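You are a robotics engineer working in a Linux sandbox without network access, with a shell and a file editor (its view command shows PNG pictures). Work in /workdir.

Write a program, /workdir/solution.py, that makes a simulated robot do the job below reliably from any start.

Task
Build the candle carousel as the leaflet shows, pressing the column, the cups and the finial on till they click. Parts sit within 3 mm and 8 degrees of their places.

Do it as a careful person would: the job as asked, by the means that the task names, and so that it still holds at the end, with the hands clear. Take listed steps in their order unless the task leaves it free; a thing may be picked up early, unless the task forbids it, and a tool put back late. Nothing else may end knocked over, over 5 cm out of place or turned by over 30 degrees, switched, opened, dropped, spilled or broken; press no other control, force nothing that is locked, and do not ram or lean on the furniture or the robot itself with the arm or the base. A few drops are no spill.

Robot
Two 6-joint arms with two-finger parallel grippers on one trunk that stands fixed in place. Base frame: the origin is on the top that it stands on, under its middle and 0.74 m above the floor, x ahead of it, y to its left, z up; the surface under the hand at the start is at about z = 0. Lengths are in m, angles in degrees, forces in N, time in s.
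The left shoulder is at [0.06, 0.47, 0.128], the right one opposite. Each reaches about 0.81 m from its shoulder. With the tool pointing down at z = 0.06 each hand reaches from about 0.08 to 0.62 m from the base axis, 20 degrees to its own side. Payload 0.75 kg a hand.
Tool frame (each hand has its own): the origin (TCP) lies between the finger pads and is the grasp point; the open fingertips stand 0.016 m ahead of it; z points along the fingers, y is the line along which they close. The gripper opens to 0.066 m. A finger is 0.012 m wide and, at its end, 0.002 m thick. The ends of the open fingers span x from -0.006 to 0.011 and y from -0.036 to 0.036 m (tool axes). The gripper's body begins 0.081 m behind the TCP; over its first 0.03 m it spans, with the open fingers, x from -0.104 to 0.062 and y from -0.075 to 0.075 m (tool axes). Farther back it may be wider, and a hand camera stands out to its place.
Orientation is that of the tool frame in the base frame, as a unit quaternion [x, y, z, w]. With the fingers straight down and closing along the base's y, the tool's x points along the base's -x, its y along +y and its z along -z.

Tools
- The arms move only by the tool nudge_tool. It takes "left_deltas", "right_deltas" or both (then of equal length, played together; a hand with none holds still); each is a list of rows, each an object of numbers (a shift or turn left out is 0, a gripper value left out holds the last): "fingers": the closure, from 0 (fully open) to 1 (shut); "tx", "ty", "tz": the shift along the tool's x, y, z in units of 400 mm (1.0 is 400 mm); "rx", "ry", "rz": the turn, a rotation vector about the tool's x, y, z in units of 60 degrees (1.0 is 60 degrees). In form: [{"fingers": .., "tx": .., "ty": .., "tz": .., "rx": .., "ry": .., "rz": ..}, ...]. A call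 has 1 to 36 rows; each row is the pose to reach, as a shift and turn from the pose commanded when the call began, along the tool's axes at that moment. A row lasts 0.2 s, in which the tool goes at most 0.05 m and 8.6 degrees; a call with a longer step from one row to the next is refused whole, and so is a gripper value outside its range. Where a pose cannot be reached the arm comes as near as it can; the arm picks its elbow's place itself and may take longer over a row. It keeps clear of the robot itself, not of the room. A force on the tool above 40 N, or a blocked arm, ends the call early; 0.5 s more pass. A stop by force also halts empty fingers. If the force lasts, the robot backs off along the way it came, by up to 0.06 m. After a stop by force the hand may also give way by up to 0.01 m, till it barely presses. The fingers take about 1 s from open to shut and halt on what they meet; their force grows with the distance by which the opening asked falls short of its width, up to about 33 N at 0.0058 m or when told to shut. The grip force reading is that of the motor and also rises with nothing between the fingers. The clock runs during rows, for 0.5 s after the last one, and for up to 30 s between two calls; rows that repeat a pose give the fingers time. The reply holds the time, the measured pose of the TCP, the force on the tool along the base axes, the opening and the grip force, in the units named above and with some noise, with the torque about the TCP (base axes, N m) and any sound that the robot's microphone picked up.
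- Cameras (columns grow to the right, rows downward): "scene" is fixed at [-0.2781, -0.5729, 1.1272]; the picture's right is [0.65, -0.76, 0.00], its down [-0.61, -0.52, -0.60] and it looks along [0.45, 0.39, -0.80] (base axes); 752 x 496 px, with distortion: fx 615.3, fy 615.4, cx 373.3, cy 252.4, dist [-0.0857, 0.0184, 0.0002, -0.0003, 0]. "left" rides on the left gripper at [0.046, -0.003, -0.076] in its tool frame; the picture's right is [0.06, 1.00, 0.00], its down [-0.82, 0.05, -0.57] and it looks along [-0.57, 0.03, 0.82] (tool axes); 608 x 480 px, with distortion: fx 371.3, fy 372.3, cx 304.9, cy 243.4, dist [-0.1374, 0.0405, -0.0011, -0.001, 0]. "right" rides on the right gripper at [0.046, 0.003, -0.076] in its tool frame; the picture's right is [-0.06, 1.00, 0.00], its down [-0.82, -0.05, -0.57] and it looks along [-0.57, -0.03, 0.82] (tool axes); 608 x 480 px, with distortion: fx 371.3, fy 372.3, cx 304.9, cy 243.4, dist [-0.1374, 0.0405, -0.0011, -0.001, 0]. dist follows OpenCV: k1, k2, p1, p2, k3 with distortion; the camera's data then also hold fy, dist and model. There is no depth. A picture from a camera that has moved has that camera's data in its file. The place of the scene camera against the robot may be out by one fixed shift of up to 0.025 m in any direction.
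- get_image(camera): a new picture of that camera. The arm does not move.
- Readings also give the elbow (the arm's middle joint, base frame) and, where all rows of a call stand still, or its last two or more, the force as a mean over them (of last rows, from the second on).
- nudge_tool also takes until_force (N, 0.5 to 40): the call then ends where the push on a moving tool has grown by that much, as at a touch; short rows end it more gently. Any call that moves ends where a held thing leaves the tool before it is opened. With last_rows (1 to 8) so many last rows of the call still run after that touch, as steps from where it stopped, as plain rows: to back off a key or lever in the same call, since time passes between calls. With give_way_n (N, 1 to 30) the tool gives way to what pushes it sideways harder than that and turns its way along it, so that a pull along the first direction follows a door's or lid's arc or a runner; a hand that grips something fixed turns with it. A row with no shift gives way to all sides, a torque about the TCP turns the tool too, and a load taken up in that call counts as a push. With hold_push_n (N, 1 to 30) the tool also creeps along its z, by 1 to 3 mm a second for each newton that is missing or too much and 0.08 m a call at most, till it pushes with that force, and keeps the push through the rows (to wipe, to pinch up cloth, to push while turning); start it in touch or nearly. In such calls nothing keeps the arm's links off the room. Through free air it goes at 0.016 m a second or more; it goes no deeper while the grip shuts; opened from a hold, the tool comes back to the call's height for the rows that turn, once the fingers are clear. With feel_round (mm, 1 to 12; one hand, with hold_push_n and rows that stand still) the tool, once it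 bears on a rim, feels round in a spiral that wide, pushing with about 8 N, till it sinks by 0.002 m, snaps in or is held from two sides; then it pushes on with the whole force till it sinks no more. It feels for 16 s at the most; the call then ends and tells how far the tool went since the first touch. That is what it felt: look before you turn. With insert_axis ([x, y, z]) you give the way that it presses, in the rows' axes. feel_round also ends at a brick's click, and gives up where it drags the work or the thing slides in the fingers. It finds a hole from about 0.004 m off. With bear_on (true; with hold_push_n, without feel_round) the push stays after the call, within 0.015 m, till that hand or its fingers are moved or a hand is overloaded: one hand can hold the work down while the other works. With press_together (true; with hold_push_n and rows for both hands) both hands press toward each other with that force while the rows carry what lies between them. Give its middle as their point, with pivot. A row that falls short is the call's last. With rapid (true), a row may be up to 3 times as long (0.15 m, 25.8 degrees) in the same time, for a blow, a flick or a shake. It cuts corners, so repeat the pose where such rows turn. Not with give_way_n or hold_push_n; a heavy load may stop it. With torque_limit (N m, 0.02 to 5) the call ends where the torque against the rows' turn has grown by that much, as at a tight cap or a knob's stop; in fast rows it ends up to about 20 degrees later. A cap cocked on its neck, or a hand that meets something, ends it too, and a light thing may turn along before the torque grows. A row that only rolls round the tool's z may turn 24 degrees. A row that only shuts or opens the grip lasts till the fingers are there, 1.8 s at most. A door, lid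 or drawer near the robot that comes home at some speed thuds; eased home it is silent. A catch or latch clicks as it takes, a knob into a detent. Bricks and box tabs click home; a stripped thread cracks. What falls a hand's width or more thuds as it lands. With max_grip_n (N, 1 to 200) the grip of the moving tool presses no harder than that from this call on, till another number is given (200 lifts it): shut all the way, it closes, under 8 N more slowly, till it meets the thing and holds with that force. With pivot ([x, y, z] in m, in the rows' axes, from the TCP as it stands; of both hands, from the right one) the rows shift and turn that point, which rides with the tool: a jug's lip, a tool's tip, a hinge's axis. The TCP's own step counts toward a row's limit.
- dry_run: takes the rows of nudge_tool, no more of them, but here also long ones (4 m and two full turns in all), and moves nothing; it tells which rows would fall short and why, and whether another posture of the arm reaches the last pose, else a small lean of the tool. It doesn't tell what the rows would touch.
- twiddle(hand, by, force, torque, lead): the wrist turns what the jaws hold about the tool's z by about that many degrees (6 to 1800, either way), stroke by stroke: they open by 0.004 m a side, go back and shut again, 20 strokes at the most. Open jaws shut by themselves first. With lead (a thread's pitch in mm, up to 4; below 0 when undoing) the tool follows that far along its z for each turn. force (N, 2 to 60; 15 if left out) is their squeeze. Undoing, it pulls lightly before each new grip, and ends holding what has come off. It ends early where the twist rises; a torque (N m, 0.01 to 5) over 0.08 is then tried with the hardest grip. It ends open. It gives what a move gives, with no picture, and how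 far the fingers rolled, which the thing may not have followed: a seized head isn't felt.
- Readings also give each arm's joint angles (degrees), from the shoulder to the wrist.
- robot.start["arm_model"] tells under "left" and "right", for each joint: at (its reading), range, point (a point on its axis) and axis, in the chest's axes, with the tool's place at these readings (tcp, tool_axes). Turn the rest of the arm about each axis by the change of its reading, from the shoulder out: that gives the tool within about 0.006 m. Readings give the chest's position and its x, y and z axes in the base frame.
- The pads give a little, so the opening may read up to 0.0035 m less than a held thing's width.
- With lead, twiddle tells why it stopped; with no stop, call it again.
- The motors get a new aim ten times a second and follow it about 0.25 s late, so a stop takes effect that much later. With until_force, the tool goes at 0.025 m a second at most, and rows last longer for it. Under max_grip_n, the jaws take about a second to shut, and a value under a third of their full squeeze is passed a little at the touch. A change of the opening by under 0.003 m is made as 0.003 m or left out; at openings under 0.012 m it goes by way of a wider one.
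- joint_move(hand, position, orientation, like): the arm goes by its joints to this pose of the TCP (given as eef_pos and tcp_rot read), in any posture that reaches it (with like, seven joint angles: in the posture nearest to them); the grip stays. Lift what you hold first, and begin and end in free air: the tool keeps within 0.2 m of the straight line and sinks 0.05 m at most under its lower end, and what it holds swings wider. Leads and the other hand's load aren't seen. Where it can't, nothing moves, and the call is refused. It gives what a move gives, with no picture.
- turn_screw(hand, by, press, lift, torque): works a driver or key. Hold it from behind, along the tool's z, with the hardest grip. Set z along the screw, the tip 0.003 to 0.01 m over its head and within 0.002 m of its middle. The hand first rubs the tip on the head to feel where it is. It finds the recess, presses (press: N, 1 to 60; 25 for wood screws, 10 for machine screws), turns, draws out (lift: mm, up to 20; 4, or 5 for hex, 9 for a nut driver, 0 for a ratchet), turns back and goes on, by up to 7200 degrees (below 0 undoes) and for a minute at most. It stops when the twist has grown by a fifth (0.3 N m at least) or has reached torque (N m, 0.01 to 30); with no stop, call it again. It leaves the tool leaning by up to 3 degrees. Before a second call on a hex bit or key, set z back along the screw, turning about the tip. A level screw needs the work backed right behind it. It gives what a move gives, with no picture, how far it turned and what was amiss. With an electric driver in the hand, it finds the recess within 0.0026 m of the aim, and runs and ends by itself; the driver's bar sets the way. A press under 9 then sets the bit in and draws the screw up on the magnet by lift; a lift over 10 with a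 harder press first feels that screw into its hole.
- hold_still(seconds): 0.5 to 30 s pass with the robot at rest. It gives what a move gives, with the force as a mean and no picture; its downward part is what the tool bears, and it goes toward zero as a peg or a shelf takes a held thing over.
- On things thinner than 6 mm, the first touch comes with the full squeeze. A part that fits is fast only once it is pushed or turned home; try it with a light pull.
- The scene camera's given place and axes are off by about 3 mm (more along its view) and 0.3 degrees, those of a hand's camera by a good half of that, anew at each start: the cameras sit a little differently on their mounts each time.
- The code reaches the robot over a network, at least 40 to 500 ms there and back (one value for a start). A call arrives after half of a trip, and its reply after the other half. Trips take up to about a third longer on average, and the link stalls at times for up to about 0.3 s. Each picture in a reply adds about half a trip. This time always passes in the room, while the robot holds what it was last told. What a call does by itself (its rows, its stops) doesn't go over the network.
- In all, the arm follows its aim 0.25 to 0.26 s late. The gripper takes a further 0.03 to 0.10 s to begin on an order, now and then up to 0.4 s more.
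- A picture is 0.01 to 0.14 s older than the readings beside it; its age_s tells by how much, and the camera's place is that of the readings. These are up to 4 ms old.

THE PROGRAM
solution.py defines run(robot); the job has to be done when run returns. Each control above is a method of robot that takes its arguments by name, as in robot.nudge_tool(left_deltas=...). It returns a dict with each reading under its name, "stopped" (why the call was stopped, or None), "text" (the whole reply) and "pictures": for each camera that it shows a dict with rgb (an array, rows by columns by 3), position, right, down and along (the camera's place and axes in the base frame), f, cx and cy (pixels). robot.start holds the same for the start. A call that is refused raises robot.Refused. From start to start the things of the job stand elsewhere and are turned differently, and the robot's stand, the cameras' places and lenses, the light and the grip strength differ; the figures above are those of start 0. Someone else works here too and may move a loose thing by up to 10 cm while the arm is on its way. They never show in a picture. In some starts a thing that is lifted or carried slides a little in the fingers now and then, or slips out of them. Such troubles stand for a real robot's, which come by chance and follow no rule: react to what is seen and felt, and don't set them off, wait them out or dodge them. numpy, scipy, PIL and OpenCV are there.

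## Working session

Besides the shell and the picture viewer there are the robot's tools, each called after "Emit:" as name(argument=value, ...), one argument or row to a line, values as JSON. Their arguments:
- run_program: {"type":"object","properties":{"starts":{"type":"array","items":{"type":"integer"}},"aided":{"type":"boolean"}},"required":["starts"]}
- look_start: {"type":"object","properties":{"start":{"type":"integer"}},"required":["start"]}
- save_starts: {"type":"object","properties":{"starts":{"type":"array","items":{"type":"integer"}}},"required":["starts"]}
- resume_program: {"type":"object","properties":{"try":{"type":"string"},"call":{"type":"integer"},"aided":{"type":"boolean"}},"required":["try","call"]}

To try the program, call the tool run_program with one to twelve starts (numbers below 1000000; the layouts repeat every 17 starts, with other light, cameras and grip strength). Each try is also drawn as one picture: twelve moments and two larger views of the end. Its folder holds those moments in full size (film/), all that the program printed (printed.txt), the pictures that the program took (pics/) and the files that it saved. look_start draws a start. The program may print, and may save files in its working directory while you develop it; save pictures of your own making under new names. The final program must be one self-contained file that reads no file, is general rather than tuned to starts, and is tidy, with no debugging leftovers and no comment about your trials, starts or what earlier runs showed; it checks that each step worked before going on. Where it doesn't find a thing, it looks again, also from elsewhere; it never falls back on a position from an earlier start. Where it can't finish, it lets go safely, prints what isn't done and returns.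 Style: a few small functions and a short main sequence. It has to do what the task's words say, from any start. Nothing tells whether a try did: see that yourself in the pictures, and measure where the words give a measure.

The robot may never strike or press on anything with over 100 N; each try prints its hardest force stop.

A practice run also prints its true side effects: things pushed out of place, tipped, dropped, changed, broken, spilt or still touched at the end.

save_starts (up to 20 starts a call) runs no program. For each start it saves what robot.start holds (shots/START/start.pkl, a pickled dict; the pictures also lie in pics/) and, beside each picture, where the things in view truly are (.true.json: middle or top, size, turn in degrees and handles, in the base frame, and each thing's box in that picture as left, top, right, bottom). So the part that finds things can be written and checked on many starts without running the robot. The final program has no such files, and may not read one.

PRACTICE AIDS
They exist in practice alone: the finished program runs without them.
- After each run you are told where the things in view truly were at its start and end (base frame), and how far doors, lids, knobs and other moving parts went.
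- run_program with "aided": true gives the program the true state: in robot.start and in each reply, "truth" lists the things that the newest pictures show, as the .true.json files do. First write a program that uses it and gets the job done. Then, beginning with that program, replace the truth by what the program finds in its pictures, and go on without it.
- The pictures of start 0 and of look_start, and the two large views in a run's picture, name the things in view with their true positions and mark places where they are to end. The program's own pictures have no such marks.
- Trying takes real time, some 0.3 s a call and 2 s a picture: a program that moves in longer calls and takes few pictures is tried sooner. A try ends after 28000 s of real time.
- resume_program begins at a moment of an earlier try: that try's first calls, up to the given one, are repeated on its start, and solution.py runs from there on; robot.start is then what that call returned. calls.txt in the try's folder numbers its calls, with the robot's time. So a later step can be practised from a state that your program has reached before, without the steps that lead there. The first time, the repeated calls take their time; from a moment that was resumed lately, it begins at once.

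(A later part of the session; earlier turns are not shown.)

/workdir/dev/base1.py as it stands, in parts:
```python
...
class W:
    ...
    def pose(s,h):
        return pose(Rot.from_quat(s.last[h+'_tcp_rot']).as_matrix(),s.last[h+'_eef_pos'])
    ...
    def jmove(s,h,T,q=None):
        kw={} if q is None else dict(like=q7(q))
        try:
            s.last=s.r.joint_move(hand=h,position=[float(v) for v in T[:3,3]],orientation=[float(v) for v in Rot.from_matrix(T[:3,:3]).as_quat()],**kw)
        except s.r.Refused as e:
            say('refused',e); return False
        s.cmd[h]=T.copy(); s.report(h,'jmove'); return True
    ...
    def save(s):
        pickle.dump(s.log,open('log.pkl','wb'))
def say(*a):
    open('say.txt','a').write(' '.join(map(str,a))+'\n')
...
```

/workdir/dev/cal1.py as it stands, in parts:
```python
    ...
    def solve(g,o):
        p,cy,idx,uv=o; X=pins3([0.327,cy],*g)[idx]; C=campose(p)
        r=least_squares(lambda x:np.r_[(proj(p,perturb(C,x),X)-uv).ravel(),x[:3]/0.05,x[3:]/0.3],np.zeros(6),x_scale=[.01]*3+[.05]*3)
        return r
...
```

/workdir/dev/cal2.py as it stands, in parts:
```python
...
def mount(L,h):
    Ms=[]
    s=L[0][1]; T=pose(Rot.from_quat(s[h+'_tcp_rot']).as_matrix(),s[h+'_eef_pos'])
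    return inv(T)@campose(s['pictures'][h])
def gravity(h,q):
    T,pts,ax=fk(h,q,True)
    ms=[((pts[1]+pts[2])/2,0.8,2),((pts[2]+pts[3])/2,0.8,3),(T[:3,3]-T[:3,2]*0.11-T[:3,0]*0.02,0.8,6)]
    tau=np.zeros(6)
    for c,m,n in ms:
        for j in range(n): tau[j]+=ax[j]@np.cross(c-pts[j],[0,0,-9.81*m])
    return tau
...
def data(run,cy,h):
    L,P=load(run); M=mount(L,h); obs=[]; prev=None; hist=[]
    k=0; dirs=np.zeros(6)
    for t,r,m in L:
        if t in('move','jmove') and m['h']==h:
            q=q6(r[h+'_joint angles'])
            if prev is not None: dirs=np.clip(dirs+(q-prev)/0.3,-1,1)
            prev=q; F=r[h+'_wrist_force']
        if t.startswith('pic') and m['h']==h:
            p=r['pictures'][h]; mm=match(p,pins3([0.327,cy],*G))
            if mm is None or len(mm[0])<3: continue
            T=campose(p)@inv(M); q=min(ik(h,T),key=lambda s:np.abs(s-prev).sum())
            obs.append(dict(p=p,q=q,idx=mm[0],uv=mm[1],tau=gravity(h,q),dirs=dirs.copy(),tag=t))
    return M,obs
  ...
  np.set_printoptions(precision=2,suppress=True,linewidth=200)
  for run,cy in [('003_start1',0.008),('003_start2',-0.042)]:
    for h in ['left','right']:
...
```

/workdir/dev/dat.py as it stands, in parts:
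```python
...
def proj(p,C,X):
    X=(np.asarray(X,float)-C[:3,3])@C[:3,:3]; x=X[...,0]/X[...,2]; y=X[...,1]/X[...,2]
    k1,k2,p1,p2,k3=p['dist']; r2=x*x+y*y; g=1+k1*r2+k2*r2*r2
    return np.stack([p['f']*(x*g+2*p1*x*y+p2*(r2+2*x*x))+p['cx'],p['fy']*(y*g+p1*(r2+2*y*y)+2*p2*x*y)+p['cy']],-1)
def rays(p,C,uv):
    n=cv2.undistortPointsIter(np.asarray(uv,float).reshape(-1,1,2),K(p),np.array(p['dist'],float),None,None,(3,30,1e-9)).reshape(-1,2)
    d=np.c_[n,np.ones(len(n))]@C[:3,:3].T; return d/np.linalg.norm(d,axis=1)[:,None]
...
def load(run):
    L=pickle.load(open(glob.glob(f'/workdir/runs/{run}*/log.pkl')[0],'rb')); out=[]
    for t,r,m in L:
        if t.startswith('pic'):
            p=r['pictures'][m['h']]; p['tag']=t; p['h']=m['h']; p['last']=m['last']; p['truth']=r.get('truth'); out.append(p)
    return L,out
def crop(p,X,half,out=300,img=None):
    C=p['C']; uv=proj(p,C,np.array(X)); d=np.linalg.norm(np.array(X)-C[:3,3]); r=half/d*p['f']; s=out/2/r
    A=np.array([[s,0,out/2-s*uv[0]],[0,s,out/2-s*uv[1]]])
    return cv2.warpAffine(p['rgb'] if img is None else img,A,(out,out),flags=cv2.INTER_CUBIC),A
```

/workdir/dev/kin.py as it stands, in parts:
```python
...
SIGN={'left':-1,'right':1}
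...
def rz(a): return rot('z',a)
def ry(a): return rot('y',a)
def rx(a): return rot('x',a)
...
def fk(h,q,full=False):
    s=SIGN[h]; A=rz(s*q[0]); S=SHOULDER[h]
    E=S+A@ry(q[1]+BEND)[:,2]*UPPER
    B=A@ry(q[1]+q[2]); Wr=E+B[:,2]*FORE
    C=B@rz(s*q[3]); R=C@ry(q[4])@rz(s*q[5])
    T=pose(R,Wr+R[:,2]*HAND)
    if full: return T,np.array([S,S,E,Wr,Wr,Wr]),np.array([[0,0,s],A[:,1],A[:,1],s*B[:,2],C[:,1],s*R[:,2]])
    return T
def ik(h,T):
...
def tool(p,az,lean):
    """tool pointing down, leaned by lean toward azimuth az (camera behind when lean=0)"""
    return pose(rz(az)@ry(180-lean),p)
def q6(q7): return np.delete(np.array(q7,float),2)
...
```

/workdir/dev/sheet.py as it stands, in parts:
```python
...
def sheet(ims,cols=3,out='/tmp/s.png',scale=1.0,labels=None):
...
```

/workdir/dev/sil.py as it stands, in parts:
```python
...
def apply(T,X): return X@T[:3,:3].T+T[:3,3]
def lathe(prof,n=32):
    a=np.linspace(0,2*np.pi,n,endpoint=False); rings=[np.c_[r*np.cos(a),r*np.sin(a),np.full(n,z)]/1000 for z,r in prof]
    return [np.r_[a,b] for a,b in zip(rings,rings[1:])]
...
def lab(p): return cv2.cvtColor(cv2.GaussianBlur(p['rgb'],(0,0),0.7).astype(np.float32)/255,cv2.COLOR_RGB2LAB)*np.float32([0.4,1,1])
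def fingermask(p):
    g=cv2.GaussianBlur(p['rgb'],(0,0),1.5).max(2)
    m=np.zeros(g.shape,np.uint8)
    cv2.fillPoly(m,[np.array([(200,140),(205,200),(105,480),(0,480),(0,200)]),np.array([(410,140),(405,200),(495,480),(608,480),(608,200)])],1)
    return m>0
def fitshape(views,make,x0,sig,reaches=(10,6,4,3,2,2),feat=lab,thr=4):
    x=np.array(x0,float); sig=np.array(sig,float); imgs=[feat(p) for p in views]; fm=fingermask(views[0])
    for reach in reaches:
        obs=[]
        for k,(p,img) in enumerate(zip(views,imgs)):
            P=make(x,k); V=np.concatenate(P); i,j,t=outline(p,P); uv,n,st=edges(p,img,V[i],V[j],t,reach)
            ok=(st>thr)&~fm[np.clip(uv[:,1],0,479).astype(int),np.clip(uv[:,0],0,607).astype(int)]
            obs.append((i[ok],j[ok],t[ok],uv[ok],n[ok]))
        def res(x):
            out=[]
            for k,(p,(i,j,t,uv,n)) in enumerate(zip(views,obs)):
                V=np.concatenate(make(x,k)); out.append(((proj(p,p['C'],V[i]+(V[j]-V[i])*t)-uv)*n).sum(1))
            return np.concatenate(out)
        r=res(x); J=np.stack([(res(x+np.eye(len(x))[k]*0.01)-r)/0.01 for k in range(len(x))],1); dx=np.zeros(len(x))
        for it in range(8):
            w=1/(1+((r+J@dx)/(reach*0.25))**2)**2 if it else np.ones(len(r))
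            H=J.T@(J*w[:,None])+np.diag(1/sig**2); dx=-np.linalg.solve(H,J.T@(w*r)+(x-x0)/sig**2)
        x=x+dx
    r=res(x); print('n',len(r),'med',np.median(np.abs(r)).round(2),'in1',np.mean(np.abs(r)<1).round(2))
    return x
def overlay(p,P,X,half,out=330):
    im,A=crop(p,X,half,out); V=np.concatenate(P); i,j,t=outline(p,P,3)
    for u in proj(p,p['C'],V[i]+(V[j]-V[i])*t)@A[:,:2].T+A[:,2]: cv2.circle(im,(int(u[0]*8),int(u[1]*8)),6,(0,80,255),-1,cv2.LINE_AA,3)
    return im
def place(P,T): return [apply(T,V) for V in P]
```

View /tmp/a.png

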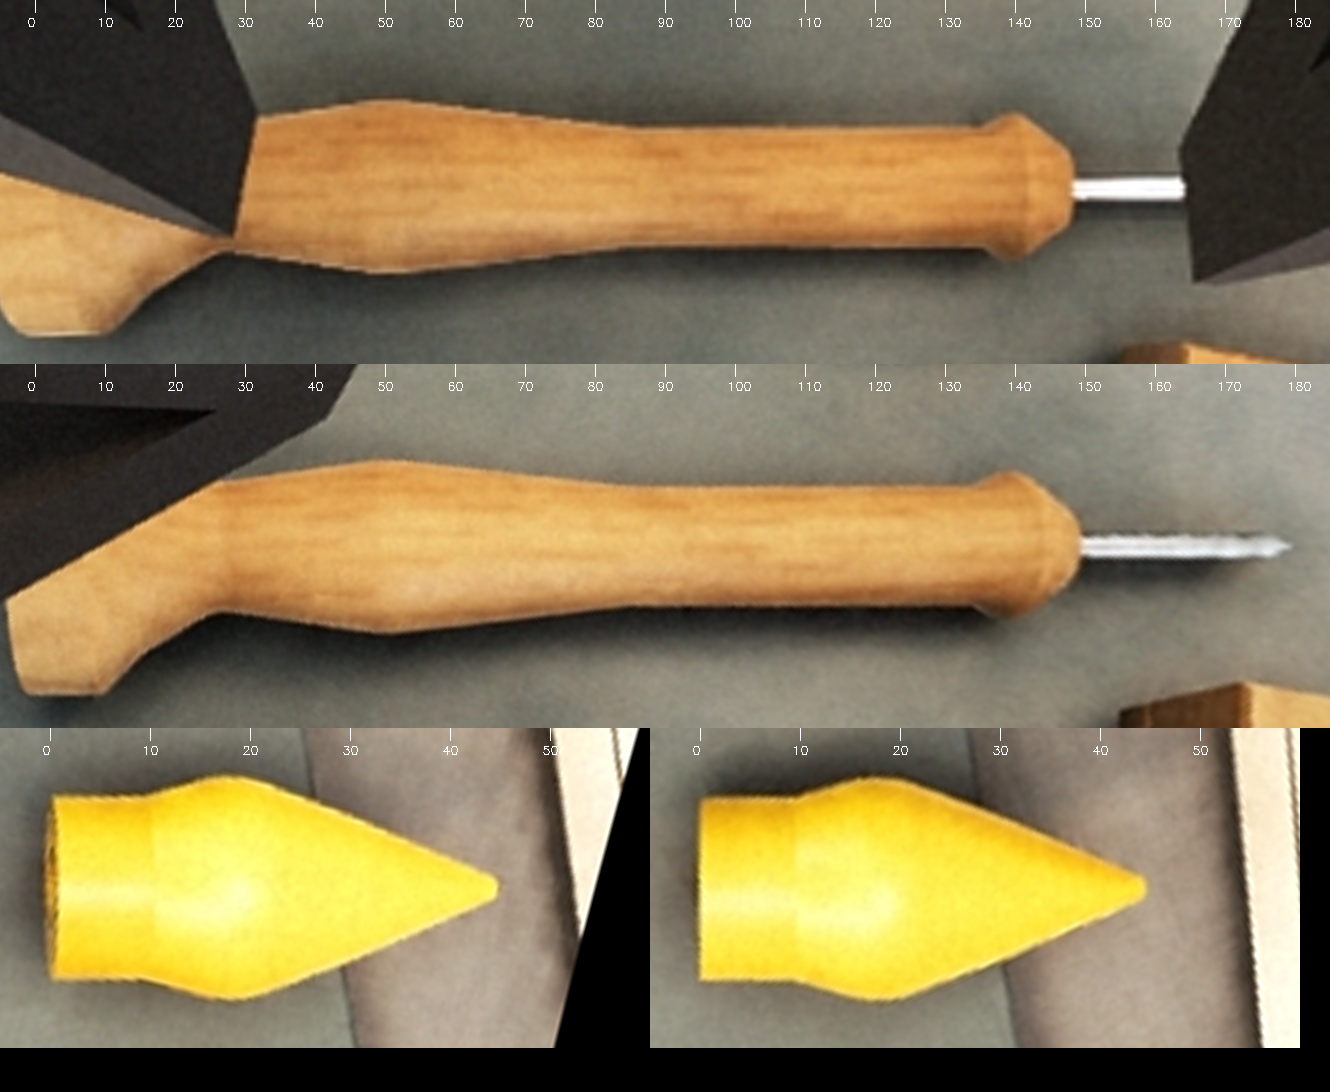

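```bash
cd /workdir/dev; rm -f /tmp/a.png; cat > g2.py <<'E'
from sil import *
V=pickle.load(open('views.pkl','rb'))
ims=[]
def lying(x): return pose(rz(x[3])@ry(x[4]),np.array(x[:3])/1000)
def prof(name,views,pr,x5,s5,sz,sr,reaches=(5,4,3,3,2,2,2),show=None,fix=[0]):
    pr=np.array(pr,float)
    mk=lambda x,k: place(lathe(pr+x[5:].reshape(-1,2)),lying(x))
    s=np.tile([sz,sr*1.],(len(pr),1)); s[fix,0]=1e-3
    x=fitshape(views,mk,np.r_[x5,np.zeros(pr.size)],np.r_[s5,s.ravel()],reaches)
    print(name,x[:5],(pr+x[5:].reshape(-1,2)).round(1).tolist())
    if show:
        for k in show[0]: ims.append(overlay(views[k],mk(x,k),apply(lying(x),np.array([0,0,show[1]])),show[2]))
prof('col',V['column'],[(0,21),(10,21),(16,15),(27,9),(51,12.4),(86,8.5),(134,8.5),(139,10.3),(147,5),(147,1.6),(176,1.6),(180,0.2)],[481.5,134.2,34.4,-167.8,94.4],[2,2,2,2,2],2,1)
prof('fin',V['finial'],[(0,9),(10,9),(16,11),(20,10.8),(44,1.2)],[490.45,35.07,21.29,-10.64,82.74],[2,2,2,2,2],2,1)
prof('hub',V['hub'],[(0,41.5),(14,41.5),(16,40),(16,9),(34,9),(34,3),(42,3)],[468,-177,12,0,0],[2,2,.01,.01,.01],2,1,(8,5,4,3,2,2),([0,3],0.02,0.05))
prof('candle',V['candle'],[(0,7),(60,7),(70,2),(70,1),(78,1)],[303,233,20,0,0],[2,2,.01,.01,.01],2,.5,(5,4,3,2,2),([0],0.05,0.04))
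cups=[p for p in V['star'] if p['run']=='004_start0' and np.all(np.abs(proj(p,p['C'],[0.371,-0.212,0.027])-[304,240])<[270,200]) and p['C'][2,2]>-0.75 and not fingermask(p)[tuple(proj(p,p['C'],[0.371,-0.212,0.027]).astype(int)[::-1])]]
print(len(cups))
for p in cups[:4]: ims.append(crop(p,[0.371,-0.212,0.027],0.028,330)[0])
def starshape(c,g):
    ri,a1,r1,a2,r2,z0,z1,ch=g; P=[]
    for k in range(5):
        pol=np.array([[0,0],[ri*np.cos(np.radians(36)),-ri*np.sin(np.radians(36))],[r1,-a1],[r2,-a2],[r2,a2],[r1,a1],[ri*np.cos(np.radians(36)),ri*np.sin(np.radians(36))]])
        top=pol-ch*np.array([[0,0],[1.0,-0.72],[.6,-.8],[1,-.3],[1,.3],[.6,.8],[1.0,0.72]])
        P.append(np.r_[np.c_[pol,[z0]*7],np.c_[pol,[z1-ch]*7],np.c_[top,[z1]*7]]/1000@rz(72*k).T+[c[0],c[1],0])
    return P
vs=V['star'][::4]
def warm(p):
    f=cv2.GaussianBlur(p['rgb'],(0,0),0.7).astype(np.float32); return (f[...,0]-(f[...,1]+f[...,2])/2)
mk=lambda x,k: starshape([0.327,vs[k]['cy_']],x)
for feat in (warm,lab):
    x=fitshape(vs,mk,[56,14,107,6,113,13,32,1.5],[5,3,3,3,3,2,2,.5],(10,6,4,3,2,2),feat); print('star',x)
ims.append(overlay(vs[3],mk(x,3),[0.327,vs[3]['cy_'],0.03],0.12))
sheet(ims,4,'/tmp/a.png')
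E
python3 g2.py
```

```text
n 665 med 0.16 in1 0.83
col [ 481.01  134.15   34.45 -167.77   94.44] [[0.0, 21.1], [9.7, 21.0], [16.0, 15.0], [26.3, 9.2], [49.8, 12.5], [85.5, 8.5], [133.7, 8.5], [139.4, 10.4], [146.2, 5.4], [147.0, 1.5], [175.8, 1.5], [180.1, 0.3]]
n 235 med 0.12 in1 0.97
fin [490.48  35.07  21.27 -10.64  82.59] [[-0.0, 9.1], [9.3, 9.2], [16.4, 11.2], [20.8, 10.9], [44.1, 1.2]]
n 1788 med 0.32 in1 0.86
hub [ 468.06 -177.05   12.     -0.      0.  ] [[0.0, 41.2], [17.2, 41.9], [17.2, 41.9], [16.0, 9.0], [34.0, 9.0], [34.0, 3.0], [42.3, 2.8]]
n 265 med 0.22 in1 0.72
candle [301.5  233.44  20.     0.    -0.  ] [[0.0, 6.9], [61.9, 7.1], [69.9, 2.1], [70.0, 1.0], [77.8, 1.0]]
12
n 9290 med 0.54 in1 0.82
star [ 61.93  14.87 107.04   5.94 113.83  32.86  33.9    1.38]
n 9271 med 0.55 in1 0.82
star [ 61.91  14.79 106.98   5.94 113.72  32.26  33.82   1.01]
```

View /tmp/a.png

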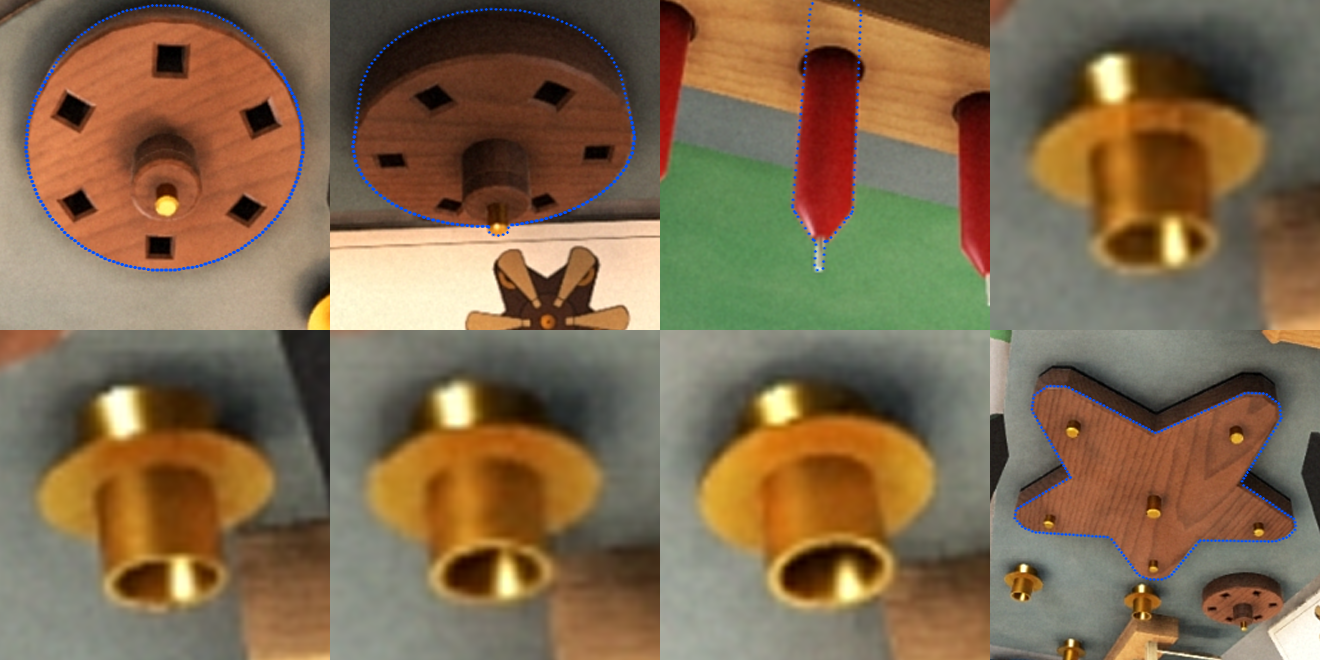

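```bash
cd /workdir/dev; rm -f /tmp/a.png; cat > g3.py <<'E'
from sil import *
V=pickle.load(open('views.pkl','rb'))
ims=[]
def tri(obs):
    A=np.zeros((3,3)); b=np.zeros(3)
    for p,uv in obs:
        d=rays(p,p['C'],uv)[0]; M=np.eye(3)-np.outer(d,d); A+=M; b+=M@p['C'][:3,3]
    return np.linalg.solve(A,b)
def un(k,uv):
    p=V['vane'][k]; _,A=crop(p,[0.43,-0.342,0.045],0.055); return p,(np.array(uv,float)-A[:,2])/A[0,0]
top=tri([un(3,(191,216)),un(5,(112,84)),un(4,(223,195))]); print(top)
def box(x0,x1,y0,y1,z0,z1): return np.array([[x,y,z] for x in(x0,x1) for y in(y0,y1) for z in(z0,z1)])/1000
def vane(x):
    T=pose(rz(x[3])@ry(x[4]),x[:3]/1000); a,b,h,zb,pitch,w0,x1,w1,x2,w2,x3,w3,th=x[5:]
    pl=np.array([[u,s*w,t] for u,w in[(a,w0),(x1,w1),(x2,w2),(x3,w3)] for s in(-1,1) for t in(-th,th)])@rx(pitch).T+[0,0,-zb]
    return place([box(-a,a,-b,b,-h,0),pl/1000],T),place([box(-a,a,-b,b,-.01,0)],T)
best=[]
vs=V['vane']
for pitch in(-35,35):
    mk=lambda x,k: vane(x)[k//7]
    x=fitshape(vs+vs,mk,np.r_[top*1000,0,3,5.5,5.5,24,14,pitch,5,76,22,83,19,86,10,1],[2,2,2,2,1,1,1,4,4,8,2,3,3,3,3,3,3,.5],(12,8,6,5,4,3,2,2,2)); print(x); best.append((fitshape.q,x))
x=max(best,key=lambda a:a[0])[1]
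for k in (1,3,5,6): ims.append(overlay(vs[k],vane(x)[0],[0.435,-0.342,0.045],0.055))
# hub holes
def holes(x,k):
    r,z,a=x[3:6]; j=k//5
    return place([box(r-a,r+a,-a,a,z-.01,z)],pose(rz(x[2]+60*j),[x[0]/1000,x[1]/1000,0]))
def dark(p): return -np.log(cv2.GaussianBlur(p['rgb'],(0,0),0.7)[...,0].astype(np.float32)+20)*40
for a in(3.5,5):
  for f in (dark,):
    print('holes',fitshape(V['hub']*6,holes,[468,-177,30,31,29,a],[1,1,2,2,2,1],(5,3,2,1.5),f))
def bossmk(x,k): return place(lathe([(x[3]-.01,x[2]),(x[3],x[2])]),pose(p=[x[0]/1000,x[1]/1000,0]))
print('boss top',fitshape(V['hub'],bossmk,[468,-177,9,46],[.3,.3,1,2],(4,3,2,1.5),thr=2))
print('pin top',fitshape(V['hub'],bossmk,[468,-177,3,54],[.3,.3,1,2],(4,3,2,1.5)))
print('disc top',fitshape(V['hub'],bossmk,[468,-177,41.5,29],[.3,.3,1,2],(4,3,2,1.5)))
cups=[p for p in V['star'] if p['run']=='004_start0' and np.all(np.abs(proj(p,p['C'],[0.371,-0.212,0.027])-[304,240])<[270,200]) and not fingermask(p)[tuple(proj(p,p['C'],[0.371,-0.212,0.027]).astype(int)[::-1])]]
vs=cups+V['cup']
def cup(x,k):
    rf,z1,z2,rd,rt,zt=x[4:]; c=[x[0],x[1],12] if k<len(cups) else [x[2],x[3],0]
    return place(lathe([(0,rf),(z1,rf)])+lathe([(z1,rd),(z2,rd)])+lathe([(z2,rt),(zt,rt)]),pose(p=np.array(c)/1000))
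x=fitshape(vs,cup,[371,-212,166,-192,12,10,12,19,9.8,29],[2,2,2,2,1,1,1,1,1,1],(4,3,2,1.5)); print('cup',x)
ims.append(overlay(vs[0],cup(x,0),[0.371,-0.212,0.027],0.028))
def ring(x,k): return place(lathe([(x[3]-.01,x[2]),(x[3],x[2])]),pose(p=[x[0]/1000,x[1]/1000,0]))
print('cup mouth',fitshape(V['cup'],ring,[x[2],x[3],8.2,29],[.3,.3,1,1],(3,2,1.5),lambda p:-lab(p)[...,0]))
for p,c in [(V['vane'][5],[0.403,-0.342,0.034]),(V['candle'][3],[0.303,0.233,0.04])]: ims.append(cv2.resize(p['rgb'],(330,260),interpolation=cv2.INTER_AREA))
sheet(ims,4,'/tmp/a.png')
E
sed -i "s/^    return x$/    fitshape.q=np.sum(np.abs(r)<1)\n    return x/" sil.py; python3 g3.py
```

```text
[ 0.4  -0.34  0.06]
n 966 med 0.31 in1 0.85
[ 404.36 -342.3    63.6    -0.28    2.33    5.61    5.33   24.1    15.57   27.44    6.36   74.98   22.44   80.38   18.84   85.69    6.      0.12]
n 964 med 0.32 in1 0.85
[ 404.37 -342.32   63.6    -0.26    2.28    5.61    5.33   24.13   15.6    28.29    6.32   74.72   22.38   80.17   19.09   85.64    6.04    0.28]
n 448 med 0.48 in1 0.81
holes [ 467.79 -176.97   30.05   31.08   28.94    3.55]
n 451 med 0.5 in1 0.8
holes [ 467.81 -177.     30.05   31.06   28.94    3.58]
n 149 med 0.9 in1 0.53
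boss top [ 467.98 -176.84    9.12   45.35]
n 55 med 0.45 in1 0.73
pin top [ 468.   -176.96    2.93   54.33]
n 696 med 0.4 in1 0.81
disc top [ 467.99 -177.03   41.95   29.05]
n 1354 med 0.33 in1 0.93
cup [ 369.81 -212.39  165.31 -192.95   10.87   12.75   14.     19.14   10.49   29.74]
n 171 med 0.14 in1 1.0
cup mouth [ 165.38 -192.97    8.42   29.94]
```

View /tmp/a.png

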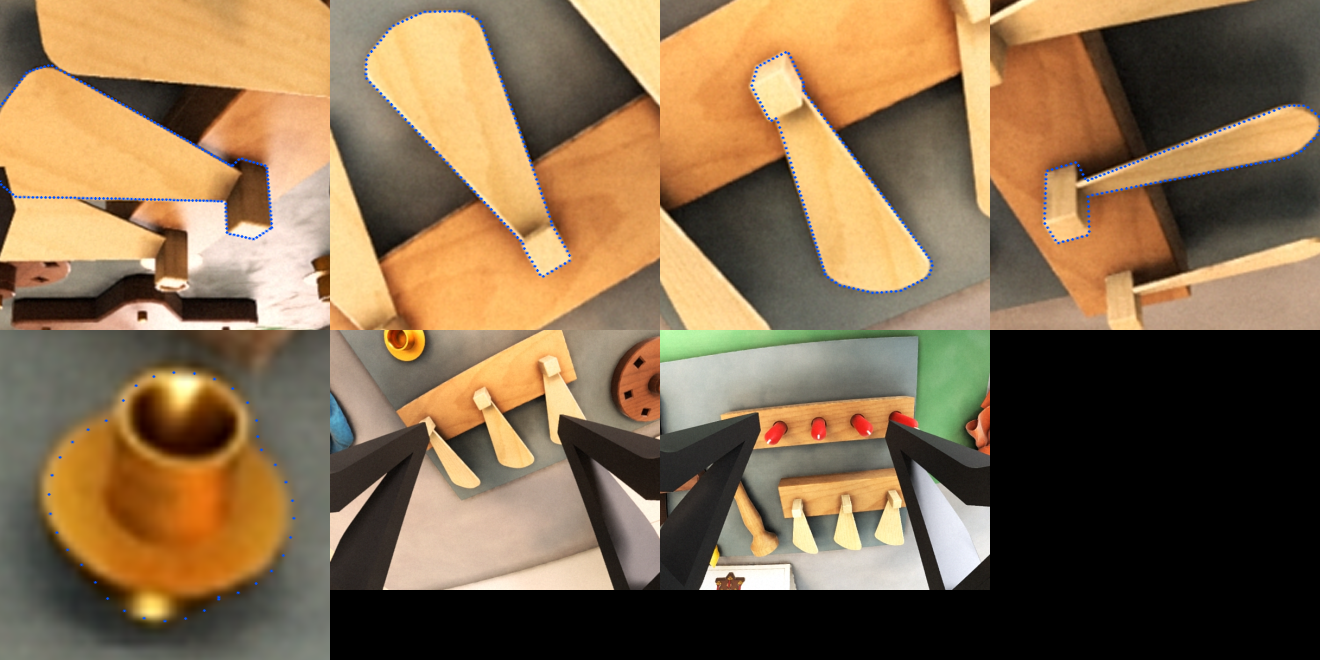

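```bash
cd /workdir/dev; rm -f /tmp/a.png; cat > f1.py <<'E'
from cal2 import *
import matplotlib; matplotlib.use('Agg'); import matplotlib.pyplot as plt
fig,ax=plt.subplots(2,6,figsize=(18,6))
for run,col in [('003_start1','r'),('003_start2','b'),('004_start0','g')]:
    L,P=load(run)
    for hi,h in enumerate(['left','right']):
        prev=None; D=[]
        for t,r,m in L:
            if t in('move','jmove') and m['h']==h:
                q0=q6(r[h+'_joint angles']); T=pose(Rot.from_quat(r[h+'_tcp_rot']).as_matrix(),r[h+'_eef_pos'])
                a=ik(h,T); b=ik(h,m['cmd'])
                if not a or not b or 'out of reach' in r['text']: prev=None; continue
                q=min(a,key=lambda s:np.abs(s-q0).sum()); qc=min(b,key=lambda s:np.abs(s-q0).sum())
                if prev is not None: D.append((q-qc,q-prev,gravity(h,q),t=='jmove'))
                prev=q
        e,dq,tau,jm=map(np.array,zip(*D))
        for j in range(6):
            for s,mk in((1,'^'),(-1,'v')):
                k=dq[:,j]*s>0.3
                x=tau[k,j] if j in(1,2,3,4) else np.log10(abs(dq[k,j]))
                ax[hi,j].scatter(x,e[k,j],c=col if s>0 else 'none',edgecolors=col,marker=mk,s=18)
            ax[hi,j].set_ylim(-2.2,2.2) if j in(1,2) else ax[hi,j].set_ylim(-1.2,1.2); ax[hi,j].grid(True)
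plt.tight_layout(); plt.savefig('/tmp/a.png',dpi=85)
E
python3 f1.py || pip list 2>/dev/null | head -30
```

```text
Traceback (most recent call last):
  File "/workdir/dev/f1.py", line 2, in <module>
    import matplotlib; matplotlib.use('Agg'); import matplotlib.pyplot as plt
    ^^^^^^^^^^^^^^^^^
ModuleNotFoundError: No module named 'matplotlib'
```

View /tmp/a.png

```text
The path /tmp/a.png does not exist. Please provide a valid path.
```

```bash
cd /workdir/dev; cat > f1.py <<'E'
from cal2 import *
np.set_printoptions(precision=2,suppress=True,linewidth=200)
for run in ['003_start1','003_start2','004_start0']:
    L,P=load(run)
    for hi,h in enumerate(['left','right']):
        prev=None; D=[]
        for t,r,m in L:
            if t in('move','jmove') and m['h']==h:
                q0=q6(r[h+'_joint angles']); T=pose(Rot.from_quat(r[h+'_tcp_rot']).as_matrix(),r[h+'_eef_pos'])
                a=ik(h,T); b=ik(h,m['cmd'])
                if not a or not b or 'out of reach' in r['text']: prev=None; continue
                q=min(a,key=lambda s:np.abs(s-q0).sum()); qc=min(b,key=lambda s:np.abs(s-q0).sum())
                if prev is not None and q[2]>25 and abs(q[4])>20: D.append((q-qc,q-prev,gravity(h,q),t=='jmove'))
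                prev=q
        e,dq,tau,jm=map(np.array,zip(*D)); s=f'{run} {h[0]} '
        for j in range(6):
            k=np.abs(dq[:,j])>0.7
            A=np.c_[np.sign(dq[k,j]),tau[k,j]] if j in(1,2,3,4) else np.sign(dq[k,j])[:,None]
            c=np.linalg.lstsq(A,e[k,j],rcond=None)[0]; s+=f'| {c} {np.std(e[k,j]-A@c):.2f} '
        print(s)
        if run=='003_start1' and h=='right':
            for a,b,c,d in D[12:27]: print(a,b,c[1:5],d)
E
python3 f1.py
```

```text
003_start1 l | [-0.26] 0.13 | [-0.76  0.16] 0.17 | [-0.57  0.15] 0.27 | [-0.25  0.89] 0.24 | [-0.2   0.15] 0.20 | [-0.33] 0.18 
003_start1 r | [-0.22] 0.13 | [-0.74  0.15] 0.14 | [-0.58  0.19] 0.21 | [-0.18  0.77] 0.15 | [-0.21  0.1 ] 0.19 | [-0.38] 0.18 
[ 0.03  0.42  1.17  0.2   0.1  -0.12] [ 6.28  7.57 -3.2  -2.37 -2.99  0.09] [ 7.78  3.6  -0.18  0.07] True
[ 0.28  1.76 -0.11  0.03  0.45 -0.87] [ -4.11 -25.55  38.94   8.51 -30.64  29.83] [ 5.64  3.73 -0.18  0.32] True
[ 0.42  0.25  1.34 -0.18 -0.36  0.3 ] [-1.67  0.39 -1.05  0.39  0.16 -0.75] [ 5.7   3.75 -0.19  0.33] False
[-0.23  1.67  0.04  0.01  0.13 -0.32] [ 1.16 -0.47  1.2  -0.4  -0.48  1.29] [ 5.64  3.73 -0.18  0.33] False
[-0.37  1.56 -0.01  0.23  0.19 -0.52] [ 1.78 -1.93  2.28 -0.46 -0.81  1.87] [ 5.44  3.74 -0.17  0.34] False
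[ 0.23  0.22  1.23 -0.07 -0.06  0.11] [-1.32  0.47 -1.09  0.37  0.63 -1.44] [ 5.5   3.74 -0.18  0.33] False
[-0.38  0.32  1.07  0.15  0.11 -0.4 ] [ 0.89  2.36 -3.16 -0.45  0.6   1.37] [ 5.75  3.76 -0.17  0.34] False
[ 0.36  1.44  0.39 -0.14 -0.09  0.14] [-0.76 -1.14  2.32  0.38 -0.63 -1.34] [ 5.61  3.73 -0.17  0.33] False
[ 0.33  1.38  0.33 -0.07  0.02  0.1 ] [-1.62 -2.26  2.77  0.77 -0.19 -2.02] [ 5.37  3.72 -0.18  0.32] False
[-0.35  0.15  1.39  0.1  -0.16 -0.39] [ 0.92  0.97 -1.77 -0.53  0.12  1.49] [ 5.49  3.74 -0.18  0.33] False
[-0.33  0.85  1.24  0.08 -0.12 -0.34] [ 0.01  0.01 -2.4  -0.39  2.91  0.75] [ 5.53  3.77 -0.18  0.33] False
[-0.34  0.25  0.17 -0.21  0.33  0.3 ] [-0.01  0.09  1.18  0.09 -2.43 -0.05] [ 5.53  3.77 -0.18  0.34] False
[-0.35  0.35  0.09 -0.06  0.18  0.15] [-0.01  0.93  2.01  0.57 -3.   -0.89] [ 5.57  3.72 -0.17  0.34] False
[-0.26  1.13  1.31  0.15 -0.24 -0.44] [ 0.09 -0.04 -0.87 -0.22  2.43  0.15] [ 5.57  3.72 -0.18  0.32] False
[-0.21  0.48  0.94  0.16  0.09 -0.41] [  9.68  23.75 -36.7  -12.39  29.7   53.19] [7.66 3.67 0.06 0.15] True
003_start2 l | [-0.28] 0.12 | [-0.88  0.15] 0.21 | [-0.73  0.17] 0.34 | [-0.25  0.84] 0.19 | [-0.26  0.34] 0.26 | [-0.36] 0.17 
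003_start2 r | [-0.19] 0.11 | [-0.76  0.15] 0.14 | [-0.58  0.17] 0.19 | [-0.29  0.51] 0.16 | [-0.18  0.23] 0.16 | [-0.27] 0.17 
004_start0 l | [-0.21] 0.12 | [-0.73  0.15] 0.26 | [-0.57  0.17] 0.37 | [-0.23  0.81] 0.18 | [-0.23  0.42] 0.25 | [-0.29] 0.23 
004_start0 r | [-0.25] 0.12 | [-0.61  0.15] 0.24 | [-0.6   0.18] 0.33 | [-0.24  0.65] 0.20 | [-0.22  0.38] 0.22 | [-0.35] 0.24 
```

```bash
cd /workdir; cat > dev/base2.py <<'E'
def weight(h,q):
    T,pts,ax=fk(h,q,True)
    ms=[((pts[1]+pts[2])/2,0.8,2),((pts[2]+pts[3])/2,0.8,3),(T[:3,3]-T[:3,2]*0.11-T[:3,0]*0.02,0.8,6)]
    return sum(np.einsum('ij,ij->i',ax,np.cross(c-pts,[0,0,-9.81*m]))*(np.arange(6)<n) for c,m,n in ms)
SAG=np.array([0,.15,.17,.75,.25,0]); PLAY=np.array([.25,.72,.58,.22,.22,.33])
def near(h,T,q): return min(ik(h,T),key=lambda s:np.abs(s-q).sum())
class S(W):
    def __init__(s,robot):
        super().__init__(robot); s.bias={h:np.array([-PLAY,PLAY]) for h in SIGN}; s.way={h:np.zeros(6,int) for h in SIGN}
    def qq(s,h): return near(h,s.pose(h),s.q(h))
    def step(s,h,T,hold=1,dead=0.03,tag='step',step=0.01):
        q=s.qq(h); g=near(h,T,q); e=g-q; sag=SAG*weight(h,g)
        way=(e>0).astype(int); j=np.arange(6); mv=np.abs(e)>dead*np.array([1,1,1.5,4,4,6])
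        b=s.bias[h]; c=g-sag+np.where(mv,b[way,j],b.mean(0)*.3+.7*b[s.way[h],j])
        rows=s.rows(h,fk(h,c),step=step); rows+=[rows[-1]]*hold
        s.last=s.r.nudge_tool(**{h+'_deltas':rows}); s.cmd[h]=fk(h,c)
        q2=s.qq(h); b[way[mv],j[mv]]=(c-q2+sag)[mv]; s.way[h][mv]=way[mv]
        s.log.append((tag,s.last,dict(h=h,cmd=s.cmd[h].copy())))
        say(tag,'e',e.round(2),'->',(g-q2).round(2),'mm',((s.pose(h)-T)[:3,3]*1000).round(1),'|',(np.linalg.norm((s.pose(h)-T)[:3,3])*1000).round(1))
    def rest(s,h,t):
        p=s.pose(h); s.last=s.r.hold_still(seconds=t); s.log.append(('rest',s.last,dict(h=h,cmd=s.cmd[h].copy()))); say('rest',t,((s.pose(h)-p)[:3,3]*1000).round(1),s.last[h+'_wrist_force'])
E
cat > dev/e4.py <<'E'
def run(robot):
    w=S(robot); rng=np.random.default_rng(2); np.set_printoptions(suppress=True,linewidth=200)
    try:
        w.jmove('right',tool([0.30,-0.45,0.25],0,0)); h='left'
        for T in [tool([0.33,0.09,0.12],-20,15),tool([0.33,0.0,0.25],120,-40)]:
            w.jmove(h,pose(p=[0,0,0.05])@T)
            for t in (0.5,0.5,1,3): w.rest(h,t)
            for i in range(6): w.step(h,T)
            for t in (0.5,1,3): w.rest(h,t)
            for k in range(4):
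                T=pose(p=rng.normal(0,0.0015,3))@T; say('new')
                for i in range(4): w.step(h,T)
            for k in range(6):
                T=pose(p=[0,0,-0.004])@T; w.step(h,T,tag='down',hold=0)
    finally:
        w.save()
E
cat dev/kin.py dev/base1.py dev/base2.py dev/e4.py > solution.py
```

```text
(no output)
```

Emit:
run_program(
  starts=[1],
)

```text
start 1: the program crashed; ended at 53 s after 42 calls; force stops 0; side effects: none; picture: runs/005_start1/film.png
truly, at the start (base frame, m): star base middle [0.337, 0.008, 0.03], turned -90.0 degrees; carousel candle middle [0.303, 0.371, 0.059], turned -90.0 degrees; carousel candle middle [0.303, 0.327, 0.059], turned -90.0 degrees; carousel candle middle [0.303, 0.283, 0.059], turned -90.0 degrees; carousel candle middle [0.303, 0.239, 0.059], turned -90.0 degrees; carousel candle middle [0.303, 0.195, 0.059], turned -90.0 degrees; fan hub middle [0.468, -0.127, 0.033], turned -90.0 degrees; fan vane middle [0.443, 0.37, 0.041], turned 0.0 degrees; fan vane middle [0.443, 0.308, 0.041], turned 0.0 degrees; fan vane middle [0.443, 0.246, 0.041], turned 0.0 degrees; fan vane middle [0.443, -0.23, 0.041], turned 0.0 degrees; fan vane middle [0.443, -0.292, 0.041], turned 0.0 degrees; fan vane middle [0.443, -0.354, 0.041], turned 0.0 degrees; centre column middle [0.43, 0.163, 0.027], turned -169.0 degrees; candle cup middle [0.176, -0.21, 0.015], turned 82.0 degrees; candle cup middle [0.34, -0.145, 0.027], turned -49.0 degrees
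truly, at the end (base frame, m): star base middle [0.313, 0.026, 0.03], turned -90.0 degrees; carousel candle middle [0.303, 0.371, 0.059], turned -90.0 degrees; carousel candle middle [0.303, 0.327, 0.059], turned -90.0 degrees; carousel candle middle [0.303, 0.283, 0.059], turned -90.0 degrees; carousel candle middle [0.303, 0.239, 0.059], turned -90.0 degrees; carousel candle middle [0.303, 0.195, 0.059], turned -90.0 degrees; fan hub middle [0.468, -0.127, 0.033], turned -90.0 degrees; fan vane middle [0.443, 0.37, 0.041], turned 0.0 degrees; fan vane middle [0.443, 0.308, 0.04], turned 0.0 degrees; fan vane middle [0.443, 0.246, 0.041], turned 0.0 degrees; fan vane middle [0.443, -0.23, 0.041], turned 0.0 degrees; fan vane middle [0.443, -0.292, 0.041], turned 0.0 degrees; fan vane middle [0.443, -0.354, 0.041], turned 0.0 degrees; centre column middle [0.431, 0.154, 0.027], turned -88.0 degrees; candle cup middle [0.176, -0.21, 0.015], turned 82.0 degrees; candle cup middle [0.34, -0.145, 0.027], turned -49.0 degrees
Traceback (most recent call last):
  File "solution.py", line 117, in run
    for i in range(6): w.step(h,T)
                       ~~~~~~^^^^^
  File "solution.py", line 100, in step
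    q=s.qq(h); g=near(h,T,q); e=g-q; sag=SAG*weight(h,g)
                 ~~~~^^^^^^^
  File "solution.py", line 94, in near
    def near(h,T,q): return min(ik(h,T),key=lambda s:np.abs(s-q).sum())
                            ~~~^^^^^^^^^^^^^^^^^^^^^^^^^^^^^^^^^^^^^^^^
ValueError: min() iterable argument is empty
```

```bash
cd /workdir; cat runs/005*/say.txt | cut -c1-150 | sed 's/  */ /g'; cd dev; python3 - <<'E'
from cal2 import *
np.set_printoptions(precision=2,suppress=True,linewidth=200)
for run in ['003_start1','004_start0']:
    L,P=load(run); D=[]
    for t,r,m in L:
        if t in('move','jmove'):
            h=m['h'];q0=q6(r[h+'_joint angles']); T=pose(Rot.from_quat(r[h+'_tcp_rot']).as_matrix(),r[h+'_eef_pos'])
            a=ik(h,T); b=ik(h,m['cmd'])
            if not a or not b or 'out of reach' in r['text']: continue
            q=min(a,key=lambda s:np.abs(s-q0).sum()); qc=min(b,key=lambda s:np.abs(s-q0).sum())
            _,pts,ax=fk(h,q,True); tq=np.cross(ax,T[:3,3]-pts)@np.array(r[h+'_wrist_force'])+ax@np.array(r[h+'_moment'])
            if q[2]>25 and abs(q[4])>20: D.append((q-qc,tq,gravity(h,q)))
    e,tq,tau=map(np.array,zip(*D))
    for j in range(6):
        A=np.c_[e[:,j],tau[:,j]]; c=np.linalg.lstsq(A,tq[:,j],rcond=None)[0]; print(j,c,np.std(tq[:,j]).round(2),np.std(tq[:,j]-A@c).round(2),end=' | ')
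    print()
E
```

```text
jmove r 1.8 err [ 1.5 1.6 -3.8] [-0.1 0.8 -0.1] F [3.0, -0.1, 1.4] o 0.066 
jmove l 3.1 err [ 1.5 0.6 -14.3] [1.4 1.5 0.7] F [3.9, -4.5, 1.4] o 0.066 
rest 0.5 [-0.1 0.2 -0.1] [2.2, -5.1, 1.1]
rest 0.5 [-0.1 0.1 0. ] [2.9, -4.5, 0.4]
rest 1 [-0.1 0.1 0. ] [2.0, -3.7, 0.4]
rest 3 [-0.3 0.2 0.1] [2.0, -3.2, 0.2]
step e [ 0.32 0.5 6.57 -1.08 -8.89 1.36] -> [ 0.09 -0.15 0.14 -0.05 -0.42 -0.11] mm [ 0.2 1.1 -0.7] | 1.3
step e [ 0.09 -0.15 0.14 -0.05 -0.42 -0.11] -> [ 0.04 0.2 -0.6 0.28 0.76 -0.07] mm [ 0.6 0.7 -1.1] | 1.4
step e [ 0.04 0.2 -0.6 0.28 0.76 -0.07] -> [-0.05 0.01 0.11 0.03 -0.09 -0.19] mm [-0.1 -0.4 0.7] | 0.8
step e [-0.05 0.01 0.11 0.03 -0.09 -0.19] -> [-0.02 -0.03 0.17 -0.05 0.01 -0.11] mm [ 0.2 -0.9 0.7] | 1.2
step e [-0.02 -0.03 0.17 -0.05 0.01 -0.11] -> [-0.01 -0.05 0.16 -0.2 -0.2 0.06] mm [-0.5 -0.4 0.3] | 0.7
step e [-0.01 -0.05 0.16 -0.2 -0.2 0.06] -> [ 0.04 0.04 -0.04 -0.06 -0.05 0.51] mm [-0.1 0.4 0. ] | 0.4
rest 0.5 [0. 0.1 0. ] [2.5, -3.6, -0.2]
rest 1 [0. 0.2 0. ] [0.5, -4.5, 0.2]
rest 3 [-0.5 1.4 0.2] [-0.9, 0.1, -1.2]
new
step e [ 0.05 0.34 -0.29 0.08 -0.45 0.39] -> [ 0.04 -0.13 0.11 0.22 -0.34 0.09] mm [ 0.6 1.1 -0.5] | 1.3
step e [ 0.04 -0.13 0.11 0.22 -0.34 0.09] -> [-0.03 -0.06 0.02 -0.06 0.01 -0.15] mm [-0.3 -0.3 -0.4] | 0.6
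step e [-0.03 -0.06 0.02 -0.06 0.01 -0.15] -> [ 0.02 -0.04 0.02 -0.25 0.01 -0.03] mm [-0.5 -0.4 -0.3] | 0.7
step e [ 0.02 -0.04 0.02 -0.25 0.01 -0.03] -> [-0.01 -0.01 -0.01 0.04 0.06 -0.17] mm [ 0.1 -0.1 -0.1] | 0.2
new
step e [ 0.23 -0.87 0.91 -0.02 0.04 0.09] -> [ 0.01 -0.07 0.02 0.09 0.04 0.06] mm [ 0.4 -0. -0.4] | 0.5
step e [ 0.01 -0.07 0.02 0.09 0.04 0.06] -> [-0. -0.09 0.07 0.07 -0.16 0.08] mm [ 0.1 0.3 -0.4] | 0.5
step e [-0. -0.09 0.07 0.07 -0.16 0.08] -> [-0. -0.08 0.09 0.07 -0.19 0.09] mm [ 0.1 0.3 -0.2] | 0.4
step e [-0. -0.08 0.09 0.07 -0.19 0.09] -> [-0.02 0.2 -0.18 0.1 0.35 -0.22] mm [ 0.2 -0.3 0.9] | 1.0
new
step e [-0.05 -0.05 0.1 0.1 0.31 -0.24] -> [ 0.03 0.11 -0.11 -0.04 0.11 0.48] mm [-0. 0.2 0.3] | 0.4
step e [ 0.03 0.11 -0.11 -0.04 0.11 0.48] -> [-0.04 0.08 -0.01 0.16 -0.18 0.14] mm [-0.1 0.6 0.6] | 0.9
step e [-0.04 0.08 -0.01 0.16 -0.18 0.14] -> [-0.06 -0.02 0.04 0.18 -0.14 -0.01] mm [-0. 0.2 0.1] | 0.2
step e [-0.06 -0.02 0.04 0.18 -0.14 -0.01] -> [ 0.01 -0.11 0.11 -0.47 0.26 -0.08] mm [-0.5 -1.9 -0.3] | 2.0
new
step e [ 0. -0.38 0.61 -0.5 0.04 -0.04] -> [-0.02 -0.25 0.24 0.42 -0.18 -0.66] mm [ 1.3 0.1 -0.6] | 1.4
step e [-0.02 -0.25 0.24 0.42 -0.18 -0.66] -> [ 0.11 0.04 0.1 0.13 -0.02 -0.29] mm [1.3 0.4 0.9] | 1.6
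step e [ 0.11 0.04 0.1 0.13 -0.02 -0.29] -> [-0.01 0.11 -0.38 0.2 0.15 -0.03] mm [-0.3 1.4 -1.1] | 1.7
step e [-0.01 0.11 -0.38 0.2 0.15 -0.03] -> [ 0. 0. -0.15 -0.16 -0.34 0.17] mm [-1.3 1.5 -1.2] | 2.3
down e [ 0. 0.23 0.31 -0.23 -1.02 0.32] -> [-0.06 0.07 0.07 -0.1 0.26 -0.04] mm [-0.1 -1.5 1. ] | 1.9
down e [-0.06 0.31 0.52 -0.18 -0.42 0.11] -> [-0.05 0.01 0.02 -0.17 -0.13 -0.11] mm [-0.9 -0.1 0. ] | 0.9
down e [-0.05 0.26 0.46 -0.25 -0.81 0.05] -> [ 0.11 -0.07 0.31 -0.33 -0.37 0.16] mm [ 0.1 -0.1 0.7] | 0.8
down e [ 0.11 0.18 0.74 -0.41 -1.05 0.31] -> [ 0.11 -0.06 -0.01 0.46 0.01 -0.11] mm [ 1.9 1.2 -0.3] | 2.2
down e [ 0.11 0.21 0.41 0.38 -0.66 0.04] -> [-0.01 0.11 -0.1 0.02 0.06 0.08] mm [-0.2 0.2 0.3] | 0.4
down e [-0.01 0.38 0.31 -0.07 -0.61 0.23] -> [-0.11 -0.11 0.11 0.13 -0.04 -0.18] mm [-0.2 -0.6 -0.3] | 0.7
refused it found no way there; nothing moved
rest 0.5 [-0.2 0.2 -0.4] [0.7, -1.2, 0.7]
rest 0.5 [ 0.1 0. -0.6] [1.1, 0.1, 1.3]
rest 1 [-0.2 0.1 -0.4] [0.0, 0.7, 0.5]
rest 3 [-0.5 0.4 -0.9] [0.4, -0.1, 1.2]
0 [0.27 0.  ] 0.42 0.41 | 1 [-0.28  0.08] 0.54 0.49 | 2 [ 1.96 -0.31] 1.4 0.64 | 3 [-0.14  0.1 ] 0.13 0.12 | 4 [-2.06 -0.1 ] 1.03 0.85 | 5 [ 0.09 -1.47] 0.04 0.03 | 
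0 [0.18 0.  ] 0.35 0.34 | 1 [0.1  0.01] 0.54 0.53 | 2 [ 1.22 -0.2 ] 1.05 0.67 | 3 [-0.07  0.08] 0.14 0.14 | 4 [-1.08  0.4 ] 0.77 0.69 | 5 [0.08 0.03] 0.04 0.03 | 
```

```bash
cd /workdir; cat > dev/e5.py <<'E'
def run(robot):
    w=S(robot); rng=np.random.default_rng(2); np.set_printoptions(suppress=True,linewidth=200)
    def go(qs,tag):
        rows=[w.rows(h,fk(h,q),step=1,turn=100)[-1] for q in qs]
        w.last=robot.nudge_tool(left_deltas=rows); w.cmd[h]=fk(h,qs[-1]); w.log.append((tag,w.last,dict(h=h,q=qs[-1],r=w.qq(h))))
    try:
        w.jmove('right',tool([0.30,-0.45,0.25],0,0)); h='left'
        T=tool([0.33,0.09,0.2],-20,15); w.jmove(h,T); c=w.qq(h); c=near(h,T,c)
        for d,n in [(0.12,20),(-0.12,22),(0.4,8),(-0.4,8)]:
            for i in range(n): c=c+d; go([c],'ramp')
        for i in range(10):
            w.last=robot.hold_still(seconds=2); w.log.append(('rest',w.last,dict(h=h,q=c,r=w.qq(h))))
        for k in range(12):
            c=c+rng.normal(0,1,6); amp=[1.6,-1.3,1.0,-0.75,0.5,-0.25,0] if k%2 else [-1.6,1.3,-1.0,0.75,-0.5,0.25,0]
            go([c+a*PLAY for a in amp for _ in range(1 if k<6 else 2)],'dither')
    finally:
        w.save()
E
cat dev/kin.py dev/base1.py dev/base2.py dev/e5.py > solution.py
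```

```text
(no output)
```

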